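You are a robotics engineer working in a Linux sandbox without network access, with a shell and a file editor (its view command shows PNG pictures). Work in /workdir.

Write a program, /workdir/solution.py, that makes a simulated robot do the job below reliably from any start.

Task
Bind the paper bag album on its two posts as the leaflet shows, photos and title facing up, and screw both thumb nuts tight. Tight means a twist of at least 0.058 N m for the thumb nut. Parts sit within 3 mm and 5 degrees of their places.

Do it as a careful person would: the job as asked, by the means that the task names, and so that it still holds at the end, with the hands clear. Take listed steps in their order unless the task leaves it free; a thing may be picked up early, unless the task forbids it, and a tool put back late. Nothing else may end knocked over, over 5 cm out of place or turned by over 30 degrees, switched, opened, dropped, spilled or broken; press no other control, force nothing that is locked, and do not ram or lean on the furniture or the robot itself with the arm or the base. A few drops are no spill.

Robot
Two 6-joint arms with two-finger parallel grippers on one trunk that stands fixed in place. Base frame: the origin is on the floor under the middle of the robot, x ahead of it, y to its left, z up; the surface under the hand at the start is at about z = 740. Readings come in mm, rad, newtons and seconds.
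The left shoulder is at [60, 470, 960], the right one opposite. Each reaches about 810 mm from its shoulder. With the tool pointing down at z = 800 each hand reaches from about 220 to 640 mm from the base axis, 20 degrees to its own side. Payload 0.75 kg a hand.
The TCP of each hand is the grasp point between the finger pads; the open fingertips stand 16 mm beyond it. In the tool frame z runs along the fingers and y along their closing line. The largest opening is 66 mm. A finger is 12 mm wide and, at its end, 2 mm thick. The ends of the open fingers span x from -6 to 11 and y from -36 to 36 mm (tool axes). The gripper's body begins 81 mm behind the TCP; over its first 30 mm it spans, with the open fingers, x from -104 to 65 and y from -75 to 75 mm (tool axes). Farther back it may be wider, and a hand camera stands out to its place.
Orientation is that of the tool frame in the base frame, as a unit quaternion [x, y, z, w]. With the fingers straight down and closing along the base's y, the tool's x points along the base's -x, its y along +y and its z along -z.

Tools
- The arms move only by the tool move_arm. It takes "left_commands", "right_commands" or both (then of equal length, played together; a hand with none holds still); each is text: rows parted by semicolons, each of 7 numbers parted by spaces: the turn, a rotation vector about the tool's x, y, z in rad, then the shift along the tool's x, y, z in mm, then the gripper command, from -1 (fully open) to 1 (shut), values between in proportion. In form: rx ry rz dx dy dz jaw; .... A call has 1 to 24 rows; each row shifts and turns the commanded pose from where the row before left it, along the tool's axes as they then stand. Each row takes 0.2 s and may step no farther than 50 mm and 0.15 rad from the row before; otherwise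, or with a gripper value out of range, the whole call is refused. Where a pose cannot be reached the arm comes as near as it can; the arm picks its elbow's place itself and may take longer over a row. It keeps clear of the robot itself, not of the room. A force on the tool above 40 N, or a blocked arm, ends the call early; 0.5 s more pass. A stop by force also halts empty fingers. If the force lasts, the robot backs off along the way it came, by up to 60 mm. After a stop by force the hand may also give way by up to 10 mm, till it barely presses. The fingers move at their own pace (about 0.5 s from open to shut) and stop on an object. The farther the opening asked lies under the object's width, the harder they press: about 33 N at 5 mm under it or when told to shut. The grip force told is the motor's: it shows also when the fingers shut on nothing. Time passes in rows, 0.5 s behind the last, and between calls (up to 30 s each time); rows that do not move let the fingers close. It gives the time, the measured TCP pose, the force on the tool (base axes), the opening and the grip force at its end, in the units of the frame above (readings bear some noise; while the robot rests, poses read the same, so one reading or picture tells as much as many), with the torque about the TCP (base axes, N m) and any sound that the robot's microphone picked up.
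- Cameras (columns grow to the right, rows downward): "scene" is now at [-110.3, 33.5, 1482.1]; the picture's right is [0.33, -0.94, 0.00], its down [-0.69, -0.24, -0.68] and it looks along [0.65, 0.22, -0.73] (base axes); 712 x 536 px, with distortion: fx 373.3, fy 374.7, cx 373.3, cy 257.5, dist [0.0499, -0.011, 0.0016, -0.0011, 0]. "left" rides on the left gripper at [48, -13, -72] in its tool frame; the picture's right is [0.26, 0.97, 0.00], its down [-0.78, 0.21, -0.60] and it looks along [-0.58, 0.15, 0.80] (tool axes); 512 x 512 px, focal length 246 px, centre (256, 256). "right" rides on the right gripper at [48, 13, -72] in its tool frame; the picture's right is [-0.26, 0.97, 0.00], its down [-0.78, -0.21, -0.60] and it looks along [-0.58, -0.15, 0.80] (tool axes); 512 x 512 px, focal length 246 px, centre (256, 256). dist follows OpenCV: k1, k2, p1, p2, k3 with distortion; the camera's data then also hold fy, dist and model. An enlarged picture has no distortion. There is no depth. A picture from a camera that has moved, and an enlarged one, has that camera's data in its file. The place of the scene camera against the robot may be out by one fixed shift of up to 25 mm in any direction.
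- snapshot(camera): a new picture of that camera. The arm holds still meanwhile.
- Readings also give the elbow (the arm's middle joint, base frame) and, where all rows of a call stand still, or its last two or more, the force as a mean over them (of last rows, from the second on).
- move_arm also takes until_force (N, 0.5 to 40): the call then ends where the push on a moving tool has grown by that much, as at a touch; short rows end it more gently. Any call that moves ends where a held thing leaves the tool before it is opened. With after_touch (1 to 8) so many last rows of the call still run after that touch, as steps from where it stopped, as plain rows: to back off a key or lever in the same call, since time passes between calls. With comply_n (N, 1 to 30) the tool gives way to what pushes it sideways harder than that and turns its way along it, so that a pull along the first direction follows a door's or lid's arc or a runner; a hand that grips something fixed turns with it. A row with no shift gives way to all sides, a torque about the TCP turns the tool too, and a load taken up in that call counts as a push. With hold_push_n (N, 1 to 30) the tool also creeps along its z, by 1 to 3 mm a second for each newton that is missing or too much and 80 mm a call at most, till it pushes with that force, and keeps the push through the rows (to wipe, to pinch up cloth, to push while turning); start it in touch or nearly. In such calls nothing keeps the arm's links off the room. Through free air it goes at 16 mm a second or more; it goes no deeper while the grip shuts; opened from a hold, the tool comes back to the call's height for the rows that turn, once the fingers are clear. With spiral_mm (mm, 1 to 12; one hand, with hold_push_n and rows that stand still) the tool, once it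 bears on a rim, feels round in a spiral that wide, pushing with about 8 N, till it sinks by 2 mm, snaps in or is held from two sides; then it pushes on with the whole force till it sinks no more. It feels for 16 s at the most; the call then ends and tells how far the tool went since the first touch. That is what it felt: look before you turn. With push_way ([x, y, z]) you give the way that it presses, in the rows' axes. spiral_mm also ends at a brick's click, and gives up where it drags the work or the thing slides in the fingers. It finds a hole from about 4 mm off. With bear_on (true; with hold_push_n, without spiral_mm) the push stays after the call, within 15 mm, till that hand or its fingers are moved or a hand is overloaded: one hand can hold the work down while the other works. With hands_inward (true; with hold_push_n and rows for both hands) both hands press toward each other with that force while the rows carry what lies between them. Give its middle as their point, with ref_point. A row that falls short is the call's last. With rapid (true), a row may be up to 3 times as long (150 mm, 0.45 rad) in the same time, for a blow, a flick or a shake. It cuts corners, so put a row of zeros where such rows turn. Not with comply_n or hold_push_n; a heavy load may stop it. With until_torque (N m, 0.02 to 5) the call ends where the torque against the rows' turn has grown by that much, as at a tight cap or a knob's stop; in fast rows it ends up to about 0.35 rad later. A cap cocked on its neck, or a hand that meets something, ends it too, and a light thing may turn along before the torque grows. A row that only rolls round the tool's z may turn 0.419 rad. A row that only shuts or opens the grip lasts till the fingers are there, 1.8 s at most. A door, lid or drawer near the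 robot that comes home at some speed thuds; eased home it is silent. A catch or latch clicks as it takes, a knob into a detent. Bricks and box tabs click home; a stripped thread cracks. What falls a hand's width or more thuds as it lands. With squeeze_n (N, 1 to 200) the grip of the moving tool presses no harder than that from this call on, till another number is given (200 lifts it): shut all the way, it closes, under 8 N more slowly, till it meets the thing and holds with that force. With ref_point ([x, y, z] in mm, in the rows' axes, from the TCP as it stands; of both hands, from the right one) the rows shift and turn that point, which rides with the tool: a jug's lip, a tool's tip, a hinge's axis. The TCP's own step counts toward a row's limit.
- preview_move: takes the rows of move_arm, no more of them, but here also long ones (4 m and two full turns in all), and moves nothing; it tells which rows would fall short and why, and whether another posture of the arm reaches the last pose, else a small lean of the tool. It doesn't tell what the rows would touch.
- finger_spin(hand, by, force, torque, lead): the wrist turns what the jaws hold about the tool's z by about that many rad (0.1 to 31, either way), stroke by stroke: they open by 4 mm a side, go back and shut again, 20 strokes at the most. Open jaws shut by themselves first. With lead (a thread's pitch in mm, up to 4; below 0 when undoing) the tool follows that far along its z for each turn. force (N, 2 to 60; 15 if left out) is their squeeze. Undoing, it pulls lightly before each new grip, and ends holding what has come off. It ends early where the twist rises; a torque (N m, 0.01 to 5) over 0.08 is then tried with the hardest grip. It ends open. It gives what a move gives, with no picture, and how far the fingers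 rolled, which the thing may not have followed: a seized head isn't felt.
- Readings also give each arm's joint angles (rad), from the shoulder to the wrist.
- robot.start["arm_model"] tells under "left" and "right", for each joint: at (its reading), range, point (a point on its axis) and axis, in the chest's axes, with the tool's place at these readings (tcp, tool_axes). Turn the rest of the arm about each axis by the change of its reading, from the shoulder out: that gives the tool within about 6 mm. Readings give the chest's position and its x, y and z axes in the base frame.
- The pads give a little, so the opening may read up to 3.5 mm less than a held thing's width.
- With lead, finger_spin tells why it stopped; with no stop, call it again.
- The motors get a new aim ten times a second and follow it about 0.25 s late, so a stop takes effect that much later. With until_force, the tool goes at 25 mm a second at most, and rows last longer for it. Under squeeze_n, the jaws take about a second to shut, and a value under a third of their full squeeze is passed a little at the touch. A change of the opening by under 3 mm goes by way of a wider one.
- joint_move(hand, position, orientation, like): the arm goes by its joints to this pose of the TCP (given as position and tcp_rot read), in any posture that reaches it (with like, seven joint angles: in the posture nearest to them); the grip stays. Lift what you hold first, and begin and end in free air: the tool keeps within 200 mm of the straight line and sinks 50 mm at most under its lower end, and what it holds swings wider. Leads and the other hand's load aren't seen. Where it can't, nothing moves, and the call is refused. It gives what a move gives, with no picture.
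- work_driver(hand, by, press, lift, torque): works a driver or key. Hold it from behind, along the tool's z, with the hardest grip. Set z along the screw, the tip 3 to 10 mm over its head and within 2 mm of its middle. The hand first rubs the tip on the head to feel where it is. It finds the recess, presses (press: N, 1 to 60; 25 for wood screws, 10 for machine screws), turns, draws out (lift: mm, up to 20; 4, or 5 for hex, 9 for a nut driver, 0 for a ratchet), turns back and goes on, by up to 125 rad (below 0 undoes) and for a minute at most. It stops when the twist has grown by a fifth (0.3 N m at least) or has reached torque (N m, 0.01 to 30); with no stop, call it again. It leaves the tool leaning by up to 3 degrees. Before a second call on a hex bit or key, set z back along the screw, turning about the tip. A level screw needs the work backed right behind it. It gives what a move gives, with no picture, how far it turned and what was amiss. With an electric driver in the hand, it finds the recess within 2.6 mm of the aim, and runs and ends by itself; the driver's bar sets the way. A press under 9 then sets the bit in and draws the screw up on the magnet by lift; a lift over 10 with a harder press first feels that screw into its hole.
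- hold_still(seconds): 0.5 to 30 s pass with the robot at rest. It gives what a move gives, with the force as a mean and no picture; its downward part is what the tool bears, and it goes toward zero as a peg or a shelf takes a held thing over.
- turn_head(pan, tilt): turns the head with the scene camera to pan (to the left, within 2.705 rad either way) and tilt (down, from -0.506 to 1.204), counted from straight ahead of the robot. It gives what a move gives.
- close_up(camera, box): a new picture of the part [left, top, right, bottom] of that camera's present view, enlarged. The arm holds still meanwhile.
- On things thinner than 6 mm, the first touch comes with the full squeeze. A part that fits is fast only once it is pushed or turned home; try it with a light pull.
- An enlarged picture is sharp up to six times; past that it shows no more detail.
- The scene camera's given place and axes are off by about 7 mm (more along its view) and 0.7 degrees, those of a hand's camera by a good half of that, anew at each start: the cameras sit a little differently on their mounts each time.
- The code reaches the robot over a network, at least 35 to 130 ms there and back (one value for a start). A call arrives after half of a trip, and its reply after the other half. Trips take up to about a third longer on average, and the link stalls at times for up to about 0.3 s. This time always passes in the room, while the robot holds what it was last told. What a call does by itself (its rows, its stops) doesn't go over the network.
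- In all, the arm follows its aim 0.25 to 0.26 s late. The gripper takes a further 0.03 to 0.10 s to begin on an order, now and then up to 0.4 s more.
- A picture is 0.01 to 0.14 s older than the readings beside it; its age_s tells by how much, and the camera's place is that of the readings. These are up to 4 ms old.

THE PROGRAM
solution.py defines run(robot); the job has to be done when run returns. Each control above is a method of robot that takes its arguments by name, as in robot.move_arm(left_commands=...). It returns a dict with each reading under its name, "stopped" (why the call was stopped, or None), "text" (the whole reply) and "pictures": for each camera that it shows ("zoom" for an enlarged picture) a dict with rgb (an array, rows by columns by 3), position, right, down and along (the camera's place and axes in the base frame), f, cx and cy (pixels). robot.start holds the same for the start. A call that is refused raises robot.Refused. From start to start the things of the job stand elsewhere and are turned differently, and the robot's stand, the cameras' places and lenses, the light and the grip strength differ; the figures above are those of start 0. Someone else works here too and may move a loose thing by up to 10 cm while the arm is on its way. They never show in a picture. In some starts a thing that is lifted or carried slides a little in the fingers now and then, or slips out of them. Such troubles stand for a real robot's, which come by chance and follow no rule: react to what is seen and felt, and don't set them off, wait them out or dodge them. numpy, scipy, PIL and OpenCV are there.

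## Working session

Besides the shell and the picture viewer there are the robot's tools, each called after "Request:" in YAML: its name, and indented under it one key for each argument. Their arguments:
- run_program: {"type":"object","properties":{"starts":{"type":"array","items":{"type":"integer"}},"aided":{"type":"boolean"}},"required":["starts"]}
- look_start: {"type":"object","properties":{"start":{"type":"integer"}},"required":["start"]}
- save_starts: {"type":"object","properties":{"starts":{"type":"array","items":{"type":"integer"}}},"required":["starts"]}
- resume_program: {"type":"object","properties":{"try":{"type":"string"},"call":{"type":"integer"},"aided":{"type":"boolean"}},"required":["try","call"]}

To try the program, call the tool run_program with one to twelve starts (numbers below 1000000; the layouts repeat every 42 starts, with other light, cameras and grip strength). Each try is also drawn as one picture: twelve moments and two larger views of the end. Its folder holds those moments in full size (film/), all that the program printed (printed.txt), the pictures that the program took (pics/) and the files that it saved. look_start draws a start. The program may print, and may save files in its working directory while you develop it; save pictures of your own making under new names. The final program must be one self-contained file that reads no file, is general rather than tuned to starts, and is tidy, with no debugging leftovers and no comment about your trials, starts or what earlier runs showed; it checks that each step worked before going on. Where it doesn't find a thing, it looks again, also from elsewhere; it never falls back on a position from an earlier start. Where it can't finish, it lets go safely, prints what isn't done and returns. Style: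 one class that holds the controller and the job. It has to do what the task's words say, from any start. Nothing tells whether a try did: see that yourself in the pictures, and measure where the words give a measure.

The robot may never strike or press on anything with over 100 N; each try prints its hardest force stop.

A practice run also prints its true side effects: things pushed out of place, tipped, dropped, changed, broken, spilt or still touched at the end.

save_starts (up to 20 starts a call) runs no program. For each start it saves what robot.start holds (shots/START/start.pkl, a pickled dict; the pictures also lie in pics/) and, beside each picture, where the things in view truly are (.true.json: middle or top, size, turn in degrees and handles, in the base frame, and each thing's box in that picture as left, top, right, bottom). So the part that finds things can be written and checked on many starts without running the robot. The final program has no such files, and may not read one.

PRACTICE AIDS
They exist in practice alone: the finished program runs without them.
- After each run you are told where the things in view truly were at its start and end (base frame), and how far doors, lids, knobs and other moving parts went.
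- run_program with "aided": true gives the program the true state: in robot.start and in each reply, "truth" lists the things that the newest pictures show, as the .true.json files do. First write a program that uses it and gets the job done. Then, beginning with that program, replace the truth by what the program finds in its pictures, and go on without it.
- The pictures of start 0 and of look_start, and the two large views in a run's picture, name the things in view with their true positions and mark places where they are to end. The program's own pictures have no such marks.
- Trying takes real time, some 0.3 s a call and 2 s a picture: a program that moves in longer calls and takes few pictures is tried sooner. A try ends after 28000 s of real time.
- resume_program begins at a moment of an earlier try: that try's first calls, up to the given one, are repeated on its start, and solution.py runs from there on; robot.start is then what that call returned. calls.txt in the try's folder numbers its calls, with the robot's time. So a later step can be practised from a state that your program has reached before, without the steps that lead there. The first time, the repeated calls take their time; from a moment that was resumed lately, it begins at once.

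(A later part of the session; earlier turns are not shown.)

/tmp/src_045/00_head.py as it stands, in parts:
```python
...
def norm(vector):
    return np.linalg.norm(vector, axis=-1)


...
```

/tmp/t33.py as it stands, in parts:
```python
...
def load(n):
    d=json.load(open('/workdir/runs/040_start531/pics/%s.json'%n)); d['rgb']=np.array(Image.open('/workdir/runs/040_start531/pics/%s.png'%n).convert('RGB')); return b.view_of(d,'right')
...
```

Request:
run_program:
  starts: [757,759,761,763,766,772,773,776,778,780,781,783]
  aided: true

```text
start 757: the program ran to its end; ended at 541 s after 351 calls; force stops 0; side effects: none; picture: runs/046_start757/film.png
truly, at the start (base frame, mm): paper bag page middle [521.0, -55.0, 819.0], turned -180.0 degrees; spacer strip middle [451.0, 310.0, 760.0], turned -144.0 degrees; paper bag page middle [347.0, -55.0, 819.0], turned -180.0 degrees; spacer strip middle [354.0, 183.0, 760.0], turned -95.0 degrees; paper bag page middle [463.0, -55.0, 819.0], turned -180.0 degrees; spacer strip middle [338.0, 349.0, 760.0], turned 31.0 degrees; paper bag page middle [405.0, -55.0, 819.0], turned -180.0 degrees; spacer strip middle [409.0, 473.0, 760.0], turned -37.0 degrees; floral front cover middle [582.0, -55.0, 822.0], turned -25.0 degrees; thumb nut middle [395.0, 64.0, 765.0], turned 133.0 degrees; thumb nut middle [426.0, 137.0, 765.0], turned -111.0 degrees; post-bound back cover middle [505.0, 180.0, 826.0], turned -90.0 degrees; binding project board middle [465.0, 180.0, 774.0], turned -90.0 degrees
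truly, at the end (base frame, mm): paper bag page middle [505.0, 181.0, 810.0], turned -90.0 degrees; paper bag page middle [505.0, 181.0, 818.0], turned -90.0 degrees; spacer strip middle [506.0, 233.0, 812.0], turned 90.0 degrees; paper bag page middle [504.0, 180.0, 826.0], turned -91.0 degrees; spacer strip middle [506.0, 233.0, 820.0], turned -90.0 degrees; paper bag page middle [504.0, 181.0, 834.0], turned -91.0 degrees; spacer strip middle [506.0, 233.0, 828.0], turned 90.0 degrees; floral front cover middle [504.0, 181.0, 839.0], turned -91.0 degrees; thumb nut middle [541.0, 232.0, 853.0], turned 132.0 degrees; thumb nut middle [471.0, 232.0, 853.0], turned -112.0 degrees; post-bound back cover middle [506.0, 180.0, 826.0], turned -90.0 degrees

start 759: the program ran to its end; ended at 699 s after 398 calls; force stops 0; side effects: none; picture: runs/046_start759/film.png
truly, at the start (base frame, mm): paper bag page middle [521.0, -55.0, 819.0], turned -180.0 degrees; spacer strip middle [339.0, 325.0, 760.0], turned 40.0 degrees; paper bag page middle [347.0, -55.0, 819.0], turned -180.0 degrees; spacer strip middle [370.0, 145.0, 760.0], turned -10.0 degrees; paper bag page middle [463.0, -55.0, 819.0], turned -180.0 degrees; spacer strip middle [360.0, 432.0, 760.0], turned -68.0 degrees; paper bag page middle [405.0, -55.0, 819.0], turned -180.0 degrees; spacer strip middle [461.0, 284.0, 760.0], turned 120.0 degrees; floral front cover middle [582.0, -55.0, 822.0], turned -19.0 degrees; thumb nut middle [664.0, 138.0, 747.0], turned 20.0 degrees; thumb nut middle [622.0, 293.0, 765.0], turned -141.0 degrees; post-bound back cover middle [505.0, 180.0, 826.0], turned -90.0 degrees; binding project board middle [465.0, 180.0, 774.0], turned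 -90.0 degrees
truly, at the end (base frame, mm): paper bag page middle [506.0, 180.0, 810.0], turned -90.0 degrees; spacer strip middle [505.0, 232.0, 820.0], turned -90.0 degrees; paper bag page middle [506.0, 180.0, 818.0], turned -90.0 degrees; spacer strip middle [506.0, 232.0, 812.0], turned 90.0 degrees; paper bag page middle [505.0, 180.0, 826.0], turned -90.0 degrees; spacer strip middle [505.0, 232.0, 828.0], turned 91.0 degrees; paper bag page middle [505.0, 180.0, 834.0], turned -90.0 degrees; spacer strip middle [506.0, 232.0, 836.0], turned -90.0 degrees; floral front cover middle [505.0, 180.0, 839.0], turned -90.0 degrees; thumb nut middle [471.0, 231.0, 853.0], turned 68.0 degrees; thumb nut middle [541.0, 231.0, 853.0], turned -81.0 degrees; post-bound back cover middle [506.0, 179.0, 826.0], turned -90.0 degrees

start 761: the program ran to its end; ended at 561 s after 381 calls; force stops 0; side effects: none; picture: runs/046_start761/film.png
truly, at the start (base frame, mm): paper bag page middle [571.0, -255.0, 819.0], turned -180.0 degrees; spacer strip middle [426.0, 288.0, 760.0], turned 76.0 degrees; paper bag page middle [397.0, -255.0, 819.0], turned -180.0 degrees; spacer strip middle [463.0, 15.0, 760.0], turned -15.0 degrees; paper bag page middle [513.0, -255.0, 819.0], turned -180.0 degrees; spacer strip middle [421.0, 106.0, 760.0], turned -95.0 degrees; paper bag page middle [455.0, -255.0, 819.0], turned -180.0 degrees; spacer strip middle [570.0, 286.0, 770.0], turned -90.0 degrees; floral front cover middle [632.0, -255.0, 822.0], turned -17.0 degrees; thumb nut middle [636.0, 336.0, 750.0], turned 10.0 degrees; thumb nut middle [649.0, 205.0, 765.0], turned 120.0 degrees; post-bound back cover middle [555.0, -20.0, 826.0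], turned -90.0 degrees; binding project board middle [515.0, -20.0, 774.0], turned -90.0 degrees
truly, at the end (base frame, mm): paper bag page middle [555.0, -21.0, 810.0], turned -90.0 degrees; spacer strip middle [555.0, 31.0, 820.0], turned -90.0 degrees; paper bag page middle [556.0, -21.0, 818.0], turned -89.0 degrees; spacer strip middle [555.0, 31.0, 836.0], turned 90.0 degrees; paper bag page middle [555.0, -21.0, 826.0], turned -89.0 degrees; spacer strip middle [554.0, 31.0, 812.0], turned -90.0 degrees; paper bag page middle [555.0, -21.0, 834.0], turned -90.0 degrees; spacer strip middle [554.0, 31.0, 828.0], turned -89.0 degrees; floral front cover middle [554.0, -21.0, 839.0], turned -90.0 degrees; thumb nut middle [520.0, 32.0, 853.0], turned 43.0 degrees; thumb nut middle [590.0, 32.0, 853.0], turned 143.0 degrees

start 763: the program ran to its end; ended at 595 s after 380 calls; force stops 0; side effects: none; picture: runs/046_start763/film.png
truly, at the start (base frame, mm): paper bag page middle [521.0, -105.0, 819.0], turned -180.0 degrees; spacer strip middle [520.0, 295.0, 770.0], turned -90.0 degrees; paper bag page middle [347.0, -105.0, 819.0], turned -180.0 degrees; spacer strip middle [398.0, 406.0, 760.0], turned 18.0 degrees; paper bag page middle [463.0, -105.0, 819.0], turned -180.0 degrees; spacer strip middle [380.0, 254.0, 760.0], turned -112.0 degrees; paper bag page middle [405.0, -105.0, 819.0], turned -180.0 degrees; spacer strip middle [589.0, 407.0, 760.0], turned -168.0 degrees; floral front cover middle [582.0, -105.0, 822.0], turned -23.0 degrees; thumb nut middle [318.0, 35.0, 765.0], turned -150.0 degrees; thumb nut middle [284.0, 98.0, 747.0], turned 92.0 degrees; post-bound back cover middle [505.0, 130.0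, 826.0], turned -90.0 degrees; binding project board middle [465.0, 130.0, 774.0], turned -90.0 degrees
truly, at the end (base frame, mm): paper bag page middle [505.0, 130.0, 810.0], turned -90.0 degrees; paper bag page middle [505.0, 130.0, 818.0], turned -90.0 degrees; spacer strip middle [505.0, 181.0, 820.0], turned -90.0 degrees; paper bag page middle [505.0, 130.0, 826.0], turned -91.0 degrees; spacer strip middle [505.0, 182.0, 812.0], turned 89.0 degrees; paper bag page middle [504.0, 130.0, 834.0], turned -91.0 degrees; spacer strip middle [505.0, 181.0, 828.0], turned -90.0 degrees; floral front cover middle [504.0, 130.0, 839.0], turned -91.0 degrees; thumb nut middle [540.0, 182.0, 853.0], turned -23.0 degrees; thumb nut middle [470.0, 182.0, 853.0], turned -65.0 degrees

start 766: the program ran to its end; ended at 594 s after 373 calls; force stops 0; side effects: none; picture: runs/046_start766/film.png
truly, at the start (base frame, mm): paper bag page middle [471.0, -105.0, 819.0], turned -180.0 degrees; spacer strip middle [328.0, 115.0, 760.0], turned 128.0 degrees; paper bag page middle [297.0, -105.0, 819.0], turned -180.0 degrees; spacer strip middle [307.0, 214.0, 760.0], turned 138.0 degrees; paper bag page middle [413.0, -105.0, 819.0], turned -180.0 degrees; spacer strip middle [498.0, 427.0, 760.0], turned -178.0 degrees; paper bag page middle [355.0, -105.0, 819.0], turned -180.0 degrees; spacer strip middle [322.0, 433.0, 760.0], turned 70.0 degrees; floral front cover middle [532.0, -105.0, 822.0], turned -20.0 degrees; thumb nut middle [289.0, 326.0, 765.0], turned 58.0 degrees; post-bound back cover middle [455.0, 130.0, 826.0], turned -90.0 degrees; binding project board middle [415.0, 130.0, 774.0], turned -90.0 degrees
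truly, at the end (base frame, mm): paper bag page middle [455.0, 130.0, 810.0], turned -90.0 degrees; spacer strip middle [454.0, 183.0, 828.0], turned 90.0 degrees; paper bag page middle [455.0, 131.0, 818.0], turned -90.0 degrees; spacer strip middle [455.0, 183.0, 812.0], turned -90.0 degrees; paper bag page middle [454.0, 131.0, 826.0], turned -90.0 degrees; spacer strip middle [454.0, 182.0, 836.0], turned -91.0 degrees; paper bag page middle [454.0, 130.0, 834.0], turned -90.0 degrees; spacer strip middle [455.0, 183.0, 820.0], turned -90.0 degrees; floral front cover middle [454.0, 130.0, 839.0], turned -91.0 degrees; thumb nut middle [490.0, 182.0, 853.0], turned -26.0 degrees; thumb nut middle [420.0, 182.0, 853.0], turned -70.0 degrees; cloth middle [624.0, 633.0, 746.0], its own corners [[486.0, 735.0, 743.0], [485.0, 528.0, 745.0], [775.0, 553.0, 741.0], [762.0, 691.0, 741.0]], 59% lying open

start 772: the program ran to its end; ended at 670 s after 413 calls; force stops 0; side effects: none; picture: runs/046_start772/film.png
truly, at the start (base frame, mm): paper bag page middle [521.0, -155.0, 819.0], turned -180.0 degrees; spacer strip middle [350.0, -41.0, 760.0], turned 77.0 degrees; paper bag page middle [347.0, -155.0, 819.0], turned -180.0 degrees; spacer strip middle [416.0, 372.0, 760.0], turned 27.0 degrees; paper bag page middle [463.0, -155.0, 819.0], turned -180.0 degrees; spacer strip middle [328.0, 285.0, 760.0], turned 23.0 degrees; paper bag page middle [405.0, -155.0, 819.0], turned -180.0 degrees; spacer strip middle [413.0, 170.0, 760.0], turned -81.0 degrees; floral front cover middle [582.0, -155.0, 822.0], turned -19.0 degrees; thumb nut middle [536.0, 199.0, 765.0], turned -84.0 degrees; post-bound back cover middle [505.0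, 80.0, 826.0], turned -90.0 degrees; binding project board middle [465.0, 80.0, 774.0], turned -90.0 degrees
truly, at the end (base frame, mm): paper bag page middle [470.0, 87.0, 810.0], turned -85.0 degrees; paper bag page middle [470.0, 87.0, 818.0], turned -85.0 degrees; spacer strip middle [466.0, 139.0, 828.0], turned -85.0 degrees; paper bag page middle [469.0, 87.0, 826.0], turned -86.0 degrees; spacer strip middle [465.0, 140.0, 820.0], turned -85.0 degrees; paper bag page middle [469.0, 87.0, 834.0], turned -86.0 degrees; spacer strip middle [465.0, 140.0, 812.0], turned -85.0 degrees; floral front cover middle [469.0, 87.0, 839.0], turned -86.0 degrees; thumb nut middle [500.0, 142.0, 853.0], turned -6.0 degrees; thumb nut middle [431.0, 136.0, 853.0], turned 52.0 degrees

start 773: the program ran to its end; ended at 188 s after 108 calls; force stops 0; side effects: none; picture: runs/046_start773/film.png
truly, at the start (base frame, mm): paper bag page middle [471.0, -305.0, 819.0], turned -180.0 degrees; spacer strip middle [470.0, 95.0, 770.0], turned -90.0 degrees; paper bag page middle [297.0, -305.0, 819.0], turned -180.0 degrees; spacer strip middle [276.0, 170.0, 760.0], turned -174.0 degrees; paper bag page middle [413.0, -305.0, 819.0], turned -180.0 degrees; spacer strip middle [339.0, 60.0, 760.0], turned -72.0 degrees; paper bag page middle [355.0, -305.0, 819.0], turned -180.0 degrees; spacer strip middle [470.0, 236.0, 770.0], turned -90.0 degrees; floral front cover middle [532.0, -305.0, 822.0], turned -17.0 degrees; thumb nut middle [504.0, 19.0, 765.0], turned 159.0 degrees; thumb nut middle [560.0, -54.0, 765.0], turned 36.0 degrees; post-bound back cover middle [455.0, -70.0, 826.0], turned -90.0 degrees; binding project board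 middle [415.0, -70.0, 774.0], turned -90.0 degrees
truly, at the end (base frame, mm): paper bag page middle [440.0, -528.0, 744.0], turned 123.0 degrees; spacer strip middle [470.0, 95.0, 770.0], turned -90.0 degrees; paper bag page middle [296.0, -305.0, 819.0], turned -180.0 degrees; spacer strip middle [276.0, 170.0, 760.0], turned -174.0 degrees; paper bag page middle [412.0, -305.0, 819.0], turned -180.0 degrees; spacer strip middle [339.0, 60.0, 760.0], turned -72.0 degrees; paper bag page middle [354.0, -305.0, 819.0], turned -180.0 degrees; spacer strip middle [470.0, 236.0, 770.0], turned -90.0 degrees; floral front cover middle [532.0, -305.0, 822.0], turned -30.0 degrees; thumb nut middle [504.0, 19.0, 765.0], turned 159.0 degrees; thumb nut middle [283.0, -81.0, 765.0], turned -158.0 degrees; cloth middle [624.0, 433.0, 746.0], its own corners [[486.0, 535.0, 743.0], [485.0, 328.0, 745.0], [775.0, 353.0, 741.0], [761.0, 492.0, 741.0]], 59% lying open
Not done: the red page, spacer strip 1, the green page, spacer strip 2, the yellow page, spacer strip 3, the blue page, spacer strip 4, the front cover, the far nut, the near nut (a sheet was lost on its way).

start 776: the program ran to its end; ended at 640 s after 396 calls; force stops 0; side effects: none; picture: runs/046_start776/film.png
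truly, at the start (base frame, mm): paper bag page middle [521.0, -255.0, 819.0], turned -180.0 degrees; spacer strip middle [399.0, -114.0, 760.0], turned 97.0 degrees; paper bag page middle [347.0, -255.0, 819.0], turned -180.0 degrees; spacer strip middle [620.0, -61.0, 760.0], turned 3.0 degrees; paper bag page middle [463.0, -255.0, 819.0], turned -180.0 degrees; spacer strip middle [351.0, 222.0, 760.0], turned -109.0 degrees; paper bag page middle [405.0, -255.0, 819.0], turned -180.0 degrees; spacer strip middle [366.0, 303.0, 760.0], turned -108.0 degrees; floral front cover middle [582.0, -255.0, 822.0], turned -20.0 degrees; thumb nut middle [587.0, 118.0, 765.0], turned -146.0 degrees; thumb nut middle [343.0, 76.0, 765.0], turned 112.0 degrees; post-bound back cover middle [505.0, -20.0, 826.0], turned -90.0 degrees; binding project board middle [465.0, -20.0, 774.0], turned -90.0 degrees
truly, at the end (base frame, mm): paper bag page middle [506.0, -19.0, 810.0], turned -90.0 degrees; spacer strip middle [506.0, 32.0, 828.0], turned 89.0 degrees; paper bag page middle [506.0, -19.0, 818.0], turned -90.0 degrees; paper bag page middle [505.0, -20.0, 826.0], turned -91.0 degrees; spacer strip middle [506.0, 32.0, 812.0], turned 89.0 degrees; paper bag page middle [505.0, -20.0, 834.0], turned -91.0 degrees; spacer strip middle [506.0, 32.0, 820.0], turned 89.0 degrees; floral front cover middle [504.0, -20.0, 839.0], turned -91.0 degrees; thumb nut middle [470.0, 32.0, 853.0], turned -96.0 degrees; thumb nut middle [540.0, 32.0, 853.0], turned 47.0 degrees; cloth middle [674.0, 483.0, 746.0], its own corners [[536.0, 586.0, 743.0], [535.0, 378.0, 745.0], [825.0, 403.0, 741.0], [811.0, 542.0, 741.0]], 59% lying open

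start 778: the program ran to its end; ended at 660 s after 430 calls; force stops 0; side effects: none; picture: runs/046_start778/film.png
truly, at the start (base frame, mm): paper bag page middle [571.0, -205.0, 819.0], turned -180.0 degrees; spacer strip middle [603.0, -96.0, 760.0], turned -101.0 degrees; paper bag page middle [397.0, -205.0, 819.0], turned -180.0 degrees; spacer strip middle [438.0, -43.0, 760.0], turned -18.0 degrees; paper bag page middle [513.0, -205.0, 819.0], turned -180.0 degrees; spacer strip middle [400.0, 323.0, 760.0], turned -80.0 degrees; paper bag page middle [455.0, -205.0, 819.0], turned -180.0 degrees; spacer strip middle [384.0, 77.0, 760.0], turned 45.0 degrees; floral front cover middle [632.0, -205.0, 822.0], turned -22.0 degrees; thumb nut middle [574.0, 424.0, 748.0], turned -175.0 degrees; thumb nut middle [474.0, 224.0, 765.0], turned 33.0 degrees; post-bound back cover middle [555.0, 30.0, 826.0], turned -90.0 degrees; binding project board middle [515.0, 30.0, 774.0], turned -90.0 degrees
truly, at the end (base frame, mm): paper bag page middle [555.0, 29.0, 810.0], turned -90.0 degrees; paper bag page middle [555.0, 29.0, 818.0], turned -90.0 degrees; spacer strip middle [555.0, 82.0, 828.0], turned 91.0 degrees; paper bag page middle [555.0, 30.0, 826.0], turned -90.0 degrees; spacer strip middle [555.0, 81.0, 812.0], turned 90.0 degrees; paper bag page middle [555.0, 29.0, 834.0], turned -90.0 degrees; spacer strip middle [556.0, 81.0, 820.0], turned 90.0 degrees; floral front cover middle [554.0, 29.0, 839.0], turned -90.0 degrees; thumb nut middle [520.0, 82.0, 853.0], turned -22.0 degrees; thumb nut middle [590.0, 82.0, 853.0], turned -37.0 degrees

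start 780: the program ran to its end; ended at 646 s after 370 calls; force stops 0; side effects: none; picture: runs/046_start780/film.png
truly, at the start (base frame, mm): paper bag page middle [521.0, -155.0, 819.0], turned -180.0 degrees; spacer strip middle [532.0, 348.0, 760.0], turned -7.0 degrees; paper bag page middle [347.0, -155.0, 819.0], turned -180.0 degrees; spacer strip middle [600.0, 353.0, 760.0], turned -178.0 degrees; paper bag page middle [463.0, -155.0, 819.0], turned -180.0 degrees; spacer strip middle [381.0, 199.0, 760.0], turned -61.0 degrees; paper bag page middle [405.0, -155.0, 819.0], turned -180.0 degrees; spacer strip middle [337.0, 344.0, 760.0], turned -27.0 degrees; floral front cover middle [582.0, -155.0, 822.0], turned -18.0 degrees; thumb nut middle [480.0, 191.0, 765.0], turned -1.0 degrees; post-bound back cover middle [505.0, 80.0, 826.0], turned -90.0 degrees; binding project board middle [465.0, 80.0, 774.0], turned -90.0 degrees
truly, at the end (base frame, mm): paper bag page middle [469.0, 86.0, 810.0], turned -85.0 degrees; spacer strip middle [465.0, 139.0, 820.0], turned -85.0 degrees; paper bag page middle [469.0, 87.0, 818.0], turned -85.0 degrees; spacer strip middle [465.0, 138.0, 828.0], turned 95.0 degrees; paper bag page middle [469.0, 86.0, 826.0], turned -85.0 degrees; spacer strip middle [465.0, 137.0, 812.0], turned -85.0 degrees; paper bag page middle [596.0, -352.0, 744.0], turned -143.0 degrees; spacer strip middle [281.0, 335.0, 760.0], turned -22.0 degrees; floral front cover middle [568.0, -140.0, 822.0], turned 22.0 degrees; thumb nut middle [301.0, 44.0, 765.0], turned 60.0 degrees; thumb nut middle [435.0, 195.0, 765.0], turned 4.0 degrees
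Not done: the blue page, spacer strip 4, the front cover, the far nut, the near nut (a sheet was lost on its way).

start 781: the program ran to its end; ended at 509 s after 337 calls; force stops 0; side effects: none; picture: runs/046_start781/film.png
truly, at the start (base frame, mm): paper bag page middle [521.0, -205.0, 819.0], turned -180.0 degrees; spacer strip middle [391.0, 79.0, 760.0], turned -42.0 degrees; paper bag page middle [347.0, -205.0, 819.0], turned -180.0 degrees; spacer strip middle [520.0, 242.0, 770.0], turned -90.0 degrees; paper bag page middle [463.0, -205.0, 819.0], turned -180.0 degrees; spacer strip middle [520.0, 289.0, 770.0], turned -90.0 degrees; paper bag page middle [405.0, -205.0, 819.0], turned -180.0 degrees; spacer strip middle [353.0, 216.0, 760.0], turned -5.0 degrees; floral front cover middle [582.0, -205.0, 822.0], turned -22.0 degrees; thumb nut middle [440.0, -60.0, 765.0], turned -49.0 degrees; post-bound back cover middle [505.0, 30.0, 826.0], turned -90.0 degrees; binding project board middle [465.0, 30.0, 774.0], turned -90.0 degrees
truly, at the end (base frame, mm): paper bag page middle [506.0, 31.0, 810.0], turned -91.0 degrees; spacer strip middle [506.0, 83.0, 812.0], turned -90.0 degrees; paper bag page middle [506.0, 31.0, 818.0], turned -90.0 degrees; spacer strip middle [506.0, 83.0, 828.0], turned -91.0 degrees; paper bag page middle [505.0, 31.0, 826.0], turned -91.0 degrees; spacer strip middle [506.0, 83.0, 836.0], turned -91.0 degrees; paper bag page middle [505.0, 31.0, 834.0], turned -91.0 degrees; spacer strip middle [506.0, 83.0, 820.0], turned -90.0 degrees; floral front cover middle [505.0, 30.0, 839.0], turned -91.0 degrees; thumb nut middle [540.0, 82.0, 853.0], turned -157.0 degrees; thumb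 nut middle [470.0, 82.0, 853.0], turned -76.0 degrees

start 783: the program ran to its end; ended at 682 s after 425 calls; force stops 0; side effects: none; picture: runs/046_start783/film.png
truly, at the start (base frame, mm): paper bag page middle [521.0, -155.0, 819.0], turned -180.0 degrees; spacer strip middle [441.0, 342.0, 760.0], turned 176.0 degrees; paper bag page middle [347.0, -155.0, 819.0], turned -180.0 degrees; spacer strip middle [610.0, -20.0, 760.0], turned -9.0 degrees; paper bag page middle [463.0, -155.0, 819.0], turned -180.0 degrees; spacer strip middle [518.0, 269.0, 760.0], turned 147.0 degrees; paper bag page middle [405.0, -155.0, 819.0], turned -180.0 degrees; spacer strip middle [337.0, 333.0, 760.0], turned -46.0 degrees; floral front cover middle [582.0, -155.0, 822.0], turned -22.0 degrees; thumb nut middle [344.0, 71.0, 765.0], turned 111.0 degrees; thumb nut middle [446.0, 167.0, 765.0], turned 67.0 degrees; post-bound back cover middle [505.0, 80.0, 826.0], turned -90.0 degrees; binding project board middle [465.0, 80.0, 774.0], turned -90.0 degrees
truly, at the end (base frame, mm): paper bag page middle [473.0, 69.0, 810.0], turned -95.0 degrees; spacer strip middle [477.0, 120.0, 820.0], turned 84.0 degrees; paper bag page middle [473.0, 67.0, 818.0], turned -95.0 degrees; spacer strip middle [477.0, 120.0, 836.0], turned 84.0 degrees; paper bag page middle [472.0, 68.0, 826.0], turned -96.0 degrees; spacer strip middle [477.0, 119.0, 812.0], turned 85.0 degrees; paper bag page middle [471.0, 68.0, 834.0], turned -96.0 degrees; spacer strip middle [478.0, 120.0, 828.0], turned 84.0 degrees; floral front cover middle [471.0, 68.0, 839.0], turned -96.0 degrees; thumb nut middle [512.0, 117.0, 853.0], turned 35.0 degrees; thumb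 nut middle [442.0, 123.0, 853.0], turned 155.0 degrees
```

```bash
cd /workdir; cp /tmp/sol_043.py solution.py; cat src/70_sheets.py; grep -H "TROUBLE\|NOT THERE\|MISSED\|STOP\|SOUND\|REFUSED" runs/046_*/out.txt | cut -c14-170 | awk -F: '{c[$1]++; if(c[$1]<5) print}'
```

```text
#FUNC
class Part:
    # ------------------------------------------------------- pages and cover

    def plan_sheet(self, slot):
        """A sheet as it stands in the rack, and how the right hand holds it best: by its free corner."""
        arm, cover = self.right, slot == 4
        sheet = part('sheet', [SLOTS[slot], RACK, 770 if cover else 767], np.stack([Y, -Z, -X], 1))
        slant, side = lattice(np.radians(np.arange(45, 81, 2.5)), [1, -1]).T
        axes = frame(np.outer(np.sin(slant), Y) - np.outer(np.cos(slant), Z), np.outer(side, X))
        tcp = sheet.middle + [0, -45 if cover else -42, 103 if cover else 100] + 0 * axes[..., 2]
        grips = [part('sheet', (sheet.middle - p) @ R, R.T @ sheet.axes) for p, R in zip(tcp, axes)]
        seat = self.seat('sheet', TIPS - 4, 0.12)
        over, turned = map(np.array, zip(*[tool_for(seat, grip) for grip in grips]))
        costs = [self.reach_cost(arm, tcp, axes, 28, ['sheet%d' % slot]), self.reach_cost(arm, over, turned, 12, ['stack']),
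                 self.reach_cost(arm, over - 40 * turned[..., 2], turned, 12)]
        cost = np.convolve(np.minimum(costs, 30).sum(0), [0.03, 0, 1, 0, 0.03], 'same') + 6 * abs(slant - 1.05) - side
        return sheet, grips[cost.argmin()]

    def watch_posts(self):
        """Sets the left camera over the posts, measures them and tells what lies uppermost between them."""
        points = np.vstack([self.posts + [0, 6, 0], self.posts + [0, -26, 24]])
        if self.left.jaw > -1:
            self.set_jaws(self.left, OPENING, 1)
        for distance, leeway in ((165, 0.3), (200, 0.8), (140, 0.6)):
            posture = self.viewpoint(self.left, points, distance, unit(Z + 0.25 * Y), leeway, ('post0', 'post1'))
            if posture is not None:
                self.travel(self.left, posture)
                self.look(self.left)
                uppermost = self.fix_posts(self.left)
                if uppermost:
                    return uppermost
        raise Trouble('the posts were not seen')

    def fix_posts(self, eye):
        view = self.zoom(eye, self.posts, 14)
        posts, fit = self.see_posts(view, 4)
        if fit < 0.25:
            return None
        self.posts = posts
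        beside = posts[:, None] + lattice([-14, -10, -7, 7, 10, 14], [-3, 0, 3], [self.top + 2 - TIPS])
        tints = cv2.remap(tint_of(view), project(view, beside).astype(np.float32), None, cv2.INTER_LINEAR)
        kinds = np.where(tints[..., 1] < -0.3, 'page', np.where(tints[..., 0] > 0.17, 'cover', 'strip'))
        near, far = [max(('page', 'cover', 'strip'), key=lambda kind: (each == kind).sum()) for each in kinds]
        return near if near == far else 'askew'

    def draw_sheet(self, slot):
        """Takes a sheet out of the rack."""
        if 'sheet%d' % slot not in self.things:
            raise Trouble('a sheet was lost on its way')
        arm, (sheet, grip), self.drawn = self.right, self.plan_sheet(slot), slot
        tcp, axes = tool_for(sheet, grip)
        self.set_jaws(arm, 30, 1)
        self.travel(arm, self.solve(arm, tcp - 50 * axes[:, 2], axes))
        self.look(arm)
        self.glide(arm, tcp, axes, pace=0.5)
        self.settle(arm, tcp, axes, np.zeros(3), 1.2, (-2, 2), tries=2)
        if not 0.8 < self.grasp(arm, 200) < 11:
            raise Trouble('no sheet was gripped')
        del self.things['sheet%d' % slot]
        self.attach(arm, sheet)
        self.glide(arm, tcp + 30 * Z, axes, pace=0.3)
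        self.glide(arm, tcp + (50 if slot == 4 else 140) * Z, axes, pace=0.7)

    def thread(self, arm, eye, tilt):
        """Brings the holes of the held part over the posts and onto them."""
        kind = arm.held.kind
        for attempt in range(5):
            goal = self.seat(kind, TIPS + 1, tilt)
            if not self.can_give(arm, goal):
                raise Trouble('the %s has slid too far in the fingers' % kind)
            self.align(arm, goal, within=2.5, above=(5, 12), tries=3)
            self.fix_load(arm, eye)
            self.align(arm, goal, within=0.7, above=(2.5, 11))
            self.lower(arm, TIPS - 2)
            self.glide(arm, *tool_for(self.seat(kind, TIPS - 5, tilt), arm.held), pace=0.1, learn=False)
            self.fix_load(arm, eye)
            miss = holes(self.carried(arm)) - self.posts
            if (norm(miss[:, :2]) < 3.5).all() and (miss[:, 2] < 1).all():
                return
            self.glide(arm, *tool_for(self.seat(kind, TIPS + 8, tilt), arm.held), pace=0.2, learn=False)
        raise Trouble('the holes did not go onto the posts')

    def add_layer(self):
        self.top += 4
        self.things['stack'] = block(*ALBUM, self.top + 3)

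    def return_sheet(self):
        """Stands the held sheet back in its slot."""
        arm = self.right
        tcp, axes = tool_for(self.plan_sheet(self.drawn)[0], arm.held)
        self.travel(arm, self.solve(arm, tcp + 45 * Z, axes))
        self.look(arm)
        self.settle(arm, tcp + 25 * Z, axes, np.zeros(3), 0.8, (-2, 5))
        self.glide(arm, tcp + 2 * Z, axes, pace=0.2)
        self.ungrasp(arm, 30)
        self.glide(arm, tcp - 50 * axes[:, 2], axes, pace=0.4)
        self.things['sheet%d' % self.drawn] = standing(self.drawn)

    def bind_sheet(self, number, again):
        arm, slot, (kind, tilt) = self.right, self.slots[number], ('cover', 0.15) if number == 4 else ('page', 0.1)
        if (again or not number) and self.watch_posts() == kind:
            return self.add_layer()
        if arm.held is not None and not self.can_give(arm, self.seat('sheet', TIPS + 1, tilt)):
            self.return_sheet()
        if arm.held is None:
            self.draw_sheet(slot)
        tcp, axes = tool_for(self.seat('sheet', TIPS + 24, tilt), arm.held)
        self.travel(arm, self.solve(arm, tcp - 14 * Y, axes))
        self.look(self.left)
        self.fix_load(arm, self.left, 25)
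        self.thread(arm, self.left, tilt)
        self.ungrasp(arm, 14)
        tcp, axes = self.pose(arm)
        self.glide(arm, tcp - 42 * axes[:, 2], axes, pace=0.4)
        if self.fix_posts(self.left) != kind:
            raise Trouble('the %s does not lie on the posts' % kind)
        self.add_layer()
t759/out.txt:81 TROUBLE RuntimeError('a part slipped out of the right hand') send:428 < follow:449 < travel:871 < bind_sheet:1614
t763/out.txt:65 TROUBLE RuntimeError('the sheet has slid too far in the fingers') thread:1576 < bind_sheet:1617
t773/out.txt:80 SOUND ['heard: thud']
t773/out.txt:80 STOP stopped in row 24 (right hand): the held thing left the tool; the commanded pose is now the measured one t: 137.8 | left_position: [482.
t773/out.txt:81 TROUBLE RuntimeError('a part slipped out of the right hand') send:428 < follow:449 < travel:871 < bind_sheet:1614
t773/out.txt:88 TROUBLE RuntimeError('a sheet was lost on its way') draw_sheet:1555 < bind_sheet:1612
t776/out.txt:245 TROUBLE RuntimeError('a part slipped out of the right hand') send:428 < follow:449 < glide:464 < take:1680 < carry:1726 < fetch:1746 < bind_
t778/out.txt:183 STOP stopped in row 4 (left hand): the held thing left the tool; the commanded pose is now the measured one t: 283.4 | left_position: [443.1
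t778/out.txt:184 TROUBLE RuntimeError('a part slipped out of the left hand') send:428 < follow:449 < glide:464 < take:1680 < carry:1726 < fetch:1746 < bind_s
t780/out.txt:121   MISSED
t780/out.txt:343 TROUBLE RuntimeError('the page does not lie on the posts') bind_sheet:1622
t780/out.txt:348 SOUND ['heard: thud']
t780/out.txt:352 TROUBLE RuntimeError('a sheet was lost on its way') draw_sheet:1555 < bind_sheet:1612
t783/out.txt:282 STOP stopped in row 4 (right hand): the held thing left the tool; the commanded pose is now the measured one t: 450.5 | left_position: [408.
t783/out.txt:285   MISSED
```

```bash
cd /workdir; cat > dev/drop.py <<'E'
import pickle,sys,numpy as np
for run in sys.argv[1:]:
    L=pickle.load(open('runs/%s/log.pkl'%run,'rb'))
    i=[j for j,e in enumerate(L) if e[3].get('stopped') and 'left the tool' in e[3]['stopped'] and 'right' in e[3]['stopped']][0]
    print(run)
    for n,c,k,r,a in L[i-5:i+3]:
        if 'right_position' in r:
            P=[t for t in r['truth'] if 'page' in t['name'] or 'front' in t['name']]
            t=min(P,key=lambda t:np.linalg.norm(np.array(t['centre'])-r['right_position'])) if P else None
            print(n,c[:5],r['t'],r['right_position'],r['right_grip_width'],r['right_gripper_force'],(r['stopped'] or '')[:18],len(k.get('right_commands','').split(';')),t and (t['centre'],t['tilt']))
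E
python3 dev/drop.py 046_start773 046_start780
```

```text
046_start773
76 move_ 127.2 [474.3, -346.9, 872.2] 29.6 0.1  4 ([470.0, -305.0, 819.0], 92)
77 move_ 128.1 [474.2, -346.5, 872.1] 6.7 33.3  1 ([472.0, -305.0, 819.0], 90)
78 move_ 129.5 [473.9, -345.7, 900.6] 6.7 33.1  4 ([472.0, -304.0, 848.0], 90)
79 move_ 131.3 [472.4, -347.1, 1010.9] 6.7 32.7  6 ([472.0, -305.0, 959.0], 90)
80 move_ 137.8 [455.8, -455.7, 984.7] 0.0 26.0 stopped in row 24  24 ([412.0, -305.0, 819.0], 92)
81 joint 138.6 [455.6, -455.6, 984.5] 0.0 26.3  1 ([412.0, -305.0, 819.0], 92)Traceback (most recent call last):
  File "/workdir/dev/drop.py", line 4, in <module>
    i=[j for j,e in enumerate(L) if e[3].get('stopped') and 'left the tool' in e[3]['stopped'] and 'right' in e[3]['stopped']][0]
      ~~~~~~~~~~~~~~~~~~~~~~~~~~~~~~~~~~~~~~~~~~~~~~~~~~~~~~~~~~~~~~~~~~~~~~~~~~~~~~~~~~~~~~~~~~~~~~~~~~~~~~~~~~~~~~~~~~~~~~~~^^^
IndexError: list index out of range
```

```bash
cd /workdir; awk '$1>=72 && $1<=92' runs/046_start759/out.txt | cut -c1-200; echo; awk '$1>=322 && $1<=350' runs/046_start780/out.txt | cut -c1-330; python3 - <<'E'
import pickle,numpy as np
for run,a,b in (('759',77,83),('780',325,349)):
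  L=pickle.load(open('runs/046_start%s/log.pkl'%run,'rb'))
  for n,c,k,r,_ in L[a:b]:
    if 'right_position' in r:
        P=[t for t in r['truth'] if 'page' in t['name'] or 'front' in t['name']]
        t=min(P,key=lambda t:np.linalg.norm(np.array(t['centre'])-r['right_position'])) if P else None
        print(n,c[:5],r['t'],r['right_position'],r['right_grip_width'],r['right_gripper_force'],len(k.get('right_commands','').split(';')),t and (t['centre'],t['yaw'],t['tilt']))
E
```

```text
72   jaws 30 -> 30.0 0.0 dt 1.3
74 look right True 2.5 [-0.62  0.12  0.55]
75   settle 0.44 in 0
76   jaws 0 -> 6.8 20.8 dt 1.0
81 TROUBLE RuntimeError('a part slipped out of the right hand') send:428 < follow:449 < travel:871 < bind_sheet:1614
82   TRUTH page[43, 4, 877] y-89 t10; strip[-126, 145, 760] y40 t0; page[-118, -235, 819] y-180 t91; strip[-95, -35, 760] y-10 t0; page[-2, -235, 819] y-180 t91; strip[-105, 252, 760] y-68 t0; page[-6
83   jaws 27 -> 27.5 0.0 dt 1.1
88 STEP bind_sheet (0, 1) t 183.0 real 289
90 look left True 1.6 [-0.13  0.29 -0.24]
91   posts fit 0.64 [ 4.43 52.62 74.44 52.63]
91   uppermost page
91 CHECK bind_sheet0
91 STEP bind_strip (4, 0) t 185.9 real 293
91   plan strip12 left 0.9 final [-94.75 -34.65 760.  ] tool [-0.05 -0.27 -0.96] skew 0.00
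92   jaws 23.0 -> 22.7 0.1 dt 7.2

325 look left True 1.5 [-0.14  0.01  0.11]
326   holes fit 0.27 moved [  5.75  16.34  -8.51   5.72  15.69 -10.18] rel [ 4.97  2.87 18.79  4.98  2.04 17.01]
327   holes fit 0.43 moved [  2.3   13.06 -26.81   1.61  11.61 -36.37] rel [ 1.52 -0.41  0.49  0.87 -2.04 -9.18]
330   settle 0.19 in 3
331   holes fit 0.37 moved [ -0.31   0.6  -11.62  -0.37  -0.11 -14.14] rel [ 0.49  1.47  0.81  0.47  1.21 -2.22]
332   holes fit 0.47 moved [  0.01  -0.95 -15.48  -0.11  -2.28 -19.09] rel [ 0.81 -0.08 -3.05  0.72 -0.96 -7.17]
337   settle 0.47 in 5
340   holes fit 0.43 moved [-1.87  0.4  -7.17 -1.87  0.2  -8.5 ] rel [-0.08  0.77 -3.26 -0.05 -0.   -3.74]
341   jaws 14 -> 14.0 1.3 dt 1.3
343   posts fit 0.52 [ 4.29 51.7  74.22 51.73]
343   uppermost strip
343 TROUBLE RuntimeError('the page does not lie on the posts') bind_sheet:1622
344   TRUTH page[4, 6, 810] y-85 t0; strip[0, 59, 820] y-85 t0; page[4, 7, 818] y-85 t0; strip[0, 58, 828] y95 t0; page[4, 6, 826] y-85 t0; strip[0, 57, 812] y-85 t0; page[-5, -28, 851] y-97 t15; strip[-184, 255, 760] y-22 t0; cover[103, -220, 822] y20 t90; nut[-164, -36, 765] y60 t0; nut[-30, 115, 765] y4 t0; cover[5, 6, 826] y
348 SOUND ['heard: thud']
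349 STEP bind_sheet (3, 1) t 615.9 real 967
78 move_ 144.6 [520.0, -97.2, 1006.5] 6.7 21.2 6 ([522.0, -55.0, 940.0], 106.0, 91)
79 move_ 159.6 [511.6, -115.6, 1071.1] 6.7 20.7 24 ([577.0, -85.0, 1038.0], -150.0, 80)
80 move_ 165.0 [364.9, 30.3, 1143.0] 6.7 21.1 24 ([425.0, 82.0, 1145.0], -109.0, 26)
81 move_ 168.6 [465.0, 115.1, 889.1] 2.5 21.0 15 ([508.0, 184.0, 877.0], -89.0, 10)
83 move_ 169.7 [464.9, 115.2, 889.5] 27.5 0.0 1 ([505.0, 181.0, 810.0], -90.0, 0)
328 move_ 588.0 [391.9, 29.6, 860.6] 6.6 32.9 4 ([443.0, 68.0, 881.0], -80.0, 13)
329 move_ 588.8 [408.5, 33.9, 862.4] 6.6 32.7 1 ([463.0, 70.0, 880.0], -84.0, 11)
330 move_ 589.7 [412.1, 34.1, 862.9] 6.6 32.5 1 ([467.0, 70.0, 881.0], -84.0, 11)
333 move_ 591.3 [408.7, 31.4, 856.8] 6.6 33.0 3 ([461.0, 65.0, 884.0], -82.0, 20)
334 move_ 592.1 [412.1, 35.6, 861.0] 6.6 32.9 1 ([465.0, 69.0, 887.0], -83.0, 19)
335 move_ 593.0 [414.0, 34.0, 860.9] 6.6 32.8 1 ([467.0, 67.0, 887.0], -83.0, 19)
336 move_ 593.8 [411.8, 34.1, 859.3] 6.6 33.0 1 ([465.0, 68.0, 885.0], -83.0, 19)
337 move_ 594.6 [413.2, 33.4, 859.5] 6.6 33.3 1 ([466.0, 67.0, 885.0], -83.0, 19)
338 move_ 595.9 [413.0, 31.6, 852.5] 6.6 32.8 3 ([466.0, 65.0, 878.0], -83.0, 18)
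339 move_ 597.1 [412.6, 33.4, 854.1] 6.6 33.3 3 ([466.0, 66.0, 881.0], -83.0, 19)
341 move_ 598.4 [412.7, 33.6, 854.1] 14.0 1.3 1 ([469.0, 86.0, 826.0], -85.0, 0)
342 move_ 599.8 [383.4, 13.3, 856.0] 14.0 1.2 4 ([461.0, 52.0, 851.0], -97.0, 15)
345 move_ 602.0 [382.1, 13.2, 899.7] 14.0 1.0 6 ([459.0, 52.0, 893.0], -96.0, 16)
346 move_ 607.5 [382.4, 13.1, 900.2] 14.0 1.2 1 ([460.0, 52.0, 893.0], -96.0, 16)
347 move_ 608.3 [382.6, 13.1, 900.5] 14.0 1.4 1 ([460.0, 52.0, 893.0], -96.0, 16)
348 move_ 613.9 [455.9, -497.6, 1039.9] 13.6 0.0 24 ([596.0, -352.0, 744.0], -143.0, 180)
349 move_ 615.9 [411.0, -487.0, 1106.2] 13.6 0.1 7 ([596.0, -352.0, 744.0], -143.0, 180)
```

```bash
cd /workdir; awk '$1>=308 && $1<=326' runs/046_start780/out.txt | cut -c1-200; ls runs/046_start780/v03[1-4]*; sed -n '/def see_holes/,/def see_posts/p' src/40_match.py; python3 dev/sv.py 046_start780 4 0.75 325 326 327 331 332 340 343 344; python3 - <<'E'
import pickle,numpy as np
for run,a,b in (('780',316,328),):
  L=pickle.load(open('runs/046_start%s/log.pkl'%run,'rb'))
  for n,c,k,r,_ in L[a:b]:
    if 'right_position' in r:
        P=[t for t in r['truth'] if 'page' in t['name'] or 'front' in t['name']]
        t=min(P,key=lambda t:np.linalg.norm(np.array(t['centre'])-r['right_position'])) if P else None
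        print(n,c[:5],r['t'],r['right_position'],r['right_grip_width'],r['right_gripper_force'],len(k.get('right_commands','').split(';')),t and (t['centre'],t['yaw'],t['tilt']))
E
```

```text
309   jaws 66.0 -> 66.0 0.1 dt 1.0
312 look left True -1.3 [-0.01  0.4  -0.29]
313   posts fit 0.55 [ 4.38 51.46 74.34 51.4 ]
313   uppermost strip
313 CHECK bind_strip2
313 STEP bind_sheet (3, 0) t 559.9 real 868
314   jaws 30 -> 29.6 0.0 dt 1.6
316 look right True 3.0 [ 0.16 -0.04 -0.09]
318   settle 0.77 in 1
319   jaws 0 -> 6.6 33.3 dt 1.0
325 look left True 1.5 [-0.14  0.01  0.11]
326   holes fit 0.27 moved [  5.75  16.34  -8.51   5.72  15.69 -10.18] rel [ 4.97  2.87 18.79  4.98  2.04 17.01]
runs/046_start780/v0312_left.pkl
runs/046_start780/v0313_leftz.pkl
runs/046_start780/v0316_right.pkl
runs/046_start780/v0325_left.pkl
runs/046_start780/v0326_leftz.pkl
runs/046_start780/v0327_leftz.pkl
runs/046_start780/v0331_leftz.pkl
runs/046_start780/v0332_leftz.pkl
runs/046_start780/v0340_leftz.pkl
runs/046_start780/v0343_leftz.pkl
runs/046_start780/v0344_scene.pkl
    def see_holes(self, view, thing, pivot, spread, reach):
        """The pose of a sheet or strip by its two holes, and how well they fit.

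        The spread tells how far it may be shifted along its own axes and turned about them at the pivot.
        """
        def moved(change):
            axes = thing.axes @ turn(change[..., 3:])
            middle = pivot + change[..., :3] @ thing.axes.T + axes @ ((thing.middle - pivot) @ thing.axes)
            return changed(thing, middle=middle, axes=axes)

        def slopes(change):
            pixels = project(view, holes(moved(change + np.vstack([np.zeros(6), np.diag(spread) * 1e-3])))).reshape(7, 4)
            return pixels[0], (pixels[1:] - pixels[0]).T / 1e-3

        (first, fit_first), (second, fit_second) = [self.sightings(view, ring(hole, HOLE, thing.axes), hole, reach, 12)
                                                    for hole in holes(thing)]
        i, j = lattice(range(len(first)), range(len(second))).astype(int).T
        seen, noise = np.c_[first[i], second[j]], (0.2 * view.f / norm(thing.middle - view.p)) ** 2 * np.eye(4)
        pixels, slope = slopes(np.zeros(6))
        odd = (np.linalg.solve(slope @ slope.T + 4 * noise, (seen - pixels).T).T * (seen - pixels)).sum(1)
        fit, found = np.sqrt(fit_first[i] * fit_second[j]) * np.exp(-odd / 60), [(thing, 0.0)]
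        for pair in np.argsort(-fit)[:8]:
            change = np.zeros(6)
            for _ in range(3):
                pixels, slope = slopes(change)
                miss = seen[pair] - pixels + slope @ (change / spread)
                change = spread * (slope.T @ np.linalg.solve(slope @ slope.T + noise, miss))
            found.append((moved(change), np.sqrt(fit[pair] * self.spine_fit(view, moved(change)))))
        return max(found, key=lambda each: each[1])

    def spine_fit(self, view, thing):
        """How clearly the straight edges that run beside the holes of a sheet or a strip are seen."""
        def best(gaps):
            points = thing.middle + lattice(gaps, np.arange(-48, 49, 4), [2])[:, [1, 0, 2]] @ thing.axes.T
            points = points.reshape(len(gaps), -1, 3)
            seen = in_view(view, points, 3)
            return ((self.support(view, points, thing.axes[:, 0]) * seen).sum(1) / np.maximum(seen.sum(1), 8)).max()

        if thing.kind == 'sheet':
            return best(np.arange(7, 13.6, 0.4))
        return min(best(side * np.arange(6.8, 9.3, 0.3)) for side in (-1, 1))

    @staticmethod
    def outline_of(view, thing):
        """The edges that a strip or a nut shows to a camera."""
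        if thing.kind == 'strip':
            a, b, c, d = thing.middle + (STRIP * [[-1, -1, 1], [1, -1, 1], [1, 1, 1], [-1, 1, 1]]) @ thing.axes.T
            return np.vstack([stroke(a, b, 22)[1:-1], stroke(b, c, 7)[1:-1], stroke(c, d, 22)[1:-1], stroke(d, a, 7)[1:-1]]
                             + [ring(hole, HOLE, thing.axes, 12) for hole in holes(thing)])
        skin = np.vstack([ring(thing.middle + z * thing.axes[:, 2], r, thing.axes, 40)[:, 0] for z, r in NUT_SHAPE])
        hull = skin[cv2.convexHull(project(view, skin).astype(np.float32), returnPoints=False)[:, 0]]
        hull = np.vstack([hull, hull[:1]])
        length = np.r_[0, np.cumsum(norm(np.diff(project(view, hull), axis=0)))]
        marks = np.linspace(0, length[-1], 48, endpoint=False)
        points = np.stack([np.interp(marks, length, column) for column in hull.T], 1)
        along = np.diff(hull, axis=0)[np.searchsorted(length, marks, 'right') - 1]
        return np.stack([points, unit(along)], 1)

    def visible(self, view, points, without=()):
        """Which points the camera has a free view of."""
        lines = points[:, None] + np.arange(4, 160, 4)[:, None] * unit(view.p - points)[:, None]
        free = in_view(view, points, 3) & (distances(lines, self.obstacles(without)) > 0).all(1)
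        if view.arm is not None:
            arm = self.left if view.arm == 'left' else self.right
            free &= self.unhidden(arm, project(self.eye(arm), points), self.width(arm)) > 2
        return free

    def support(self, view, points, tangents):
        """How clearly edges run through these points in these directions."""
        pixels = project(view, points)
        along = project(view, points + 0.1 * tangents) - pixels
        facing = 2 * np.arctan2(along[..., 0], -along[..., 1])
        edges = cv2.remap(self.edges(view), pixels.reshape(-1, pixels.shape[-2], 2).astype(np.float32), None,
                          cv2.INTER_LINEAR).reshape(pixels.shape)
        return np.maximum(edges[..., 0] * np.cos(facing) + edges[..., 1] * np.sin(facing), 0)

    def see_loose(self, view, thing, reach, swing, without=()):
        """Shifts and turns a lying strip or nut till it fits the picture; gives the fit and the share in view."""
        grain = norm(thing.middle - view.p) / view.f
        for step in (max(reach / 14, grain), grain / 3):
            outline = self.outline_of(view, thing)
            seen = self.visible(view, outline[:, 0], without)
            if seen.sum() < 10:
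                return thing, 0.0, 0.0
            shifts = np.linspace(-reach, reach, 2 * int(reach / step) + 3)
            swings = np.linspace(-swing, swing, 2 * int(swing * 40 / step) + 1) * (swing * 40 >= step)
            moves = lattice(shifts, shifts, swings)
            turned = about(Z, moves[:, 2]).transpose(0, 2, 1)
            points = (outline[seen, 0] - thing.middle) @ turned + (thing.middle + moves * [1, 1, 0])[:, None]
            fit = self.support(view, points, outline[seen, 1] @ turned).mean(1)
            best = (fit * (1 - 0.03 * norm(moves[:, :2]) / reach)).argmax()
            thing = changed(thing, middle=thing.middle + moves[best] * [1, 1, 0], axes=turned[best].T @ thing.axes)
            reach, swing = 1.5 * step, min(swing, 1.5 * step / 40)
        return thing, fit[best], seen.mean()

    @staticmethod
    def fingertips(arm, state):
        """The pixels at which the hand's camera has the open fingertips."""
        camera = changed(arm.camera, p=arm.camera.p + state[SEAT], R=turn(state[SEAT_TURN]) @ arm.camera.R)
        return project(camera, FINGERTIPS.mean(1))

    def see_fingers(self, arm, views):
        """Finds them in the mean of some pictures, where they stay sharp and dark while the rest blurs."""
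        grey = cv2.GaussianBlur(np.log(np.mean([view.rgb for view in views], (0, 3)) + 12).astype(np.float32), (0, 0), 0.8)
        camera = changed(arm.camera, p=arm.camera.p + arm.state[SEAT], R=turn(arm.state[SEAT_TURN]) @ arm.camera.R)
        shifts, found = lattice(*[np.arange(-20, 20.1, 0.33)] * 2), []
        for side, (a, b, c, d, e) in zip((1, -1), FINGERTIPS):
            points, along = np.vstack([stroke(a, b, 14), stroke(c, d, 10), stroke(d, e, 14)]).swapaxes(0, 1)
            pixels = project(camera, points)
            out = side * unit(project(camera, points + along) - pixels)[:, ::-1] * [1, -1]
            inner, outer = [cv2.remap(grey, (pixels + shifts[:, None] + gap * out).astype(np.float32), None, cv2.INTER_LINEAR)
                            for gap in (-1, 1)]
            fit = np.tanh(1.5 * (outer - inner)).mean(1)
            found.append(shifts[fit.argmax()])
        before = vars(arm).copy()
        arm.tips = self.fingertips(arm, arm.state) + found
        self.fit_arm(arm)
        if arm.misfit > before['misfit'] + 30:
            vars(arm).update(before)
317 move_ 567.8 [385.2, -198.6, 856.5] 29.6 0.0 4 ([391.0, -156.0, 819.0], -175.0, 92)
318 move_ 568.6 [384.5, -198.1, 856.3] 29.6 0.1 1 ([391.0, -156.0, 819.0], -175.0, 92)
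319 move_ 569.6 [384.7, -197.9, 856.6] 6.6 33.3 1 ([392.0, -156.0, 819.0], -168.0, 91)
320 move_ 571.1 [385.4, -197.8, 886.3] 6.6 32.9 4 ([392.0, -156.0, 849.0], 163.0, 90)
321 move_ 572.9 [389.1, -196.4, 997.0] 6.6 33.0 6 ([392.0, -155.0, 960.0], -166.0, 90)
322 joint 573.8 [389.8, -196.1, 997.9] 6.6 33.1 1 ([393.0, -155.0, 961.0], -159.0, 90)
323 move_ 581.3 [443.1, -258.1, 987.5] 6.6 33.3 24 ([501.0, -293.0, 965.0], 172.0, 73)
324 move_ 585.8 [413.8, 36.7, 880.6] 6.6 32.8 19 ([470.0, 74.0, 882.0], -85.0, 6)
328 move_ 588.0 [391.9, 29.6, 860.6] 6.6 32.9 4 ([443.0, 68.0, 881.0], -80.0, 13)
```

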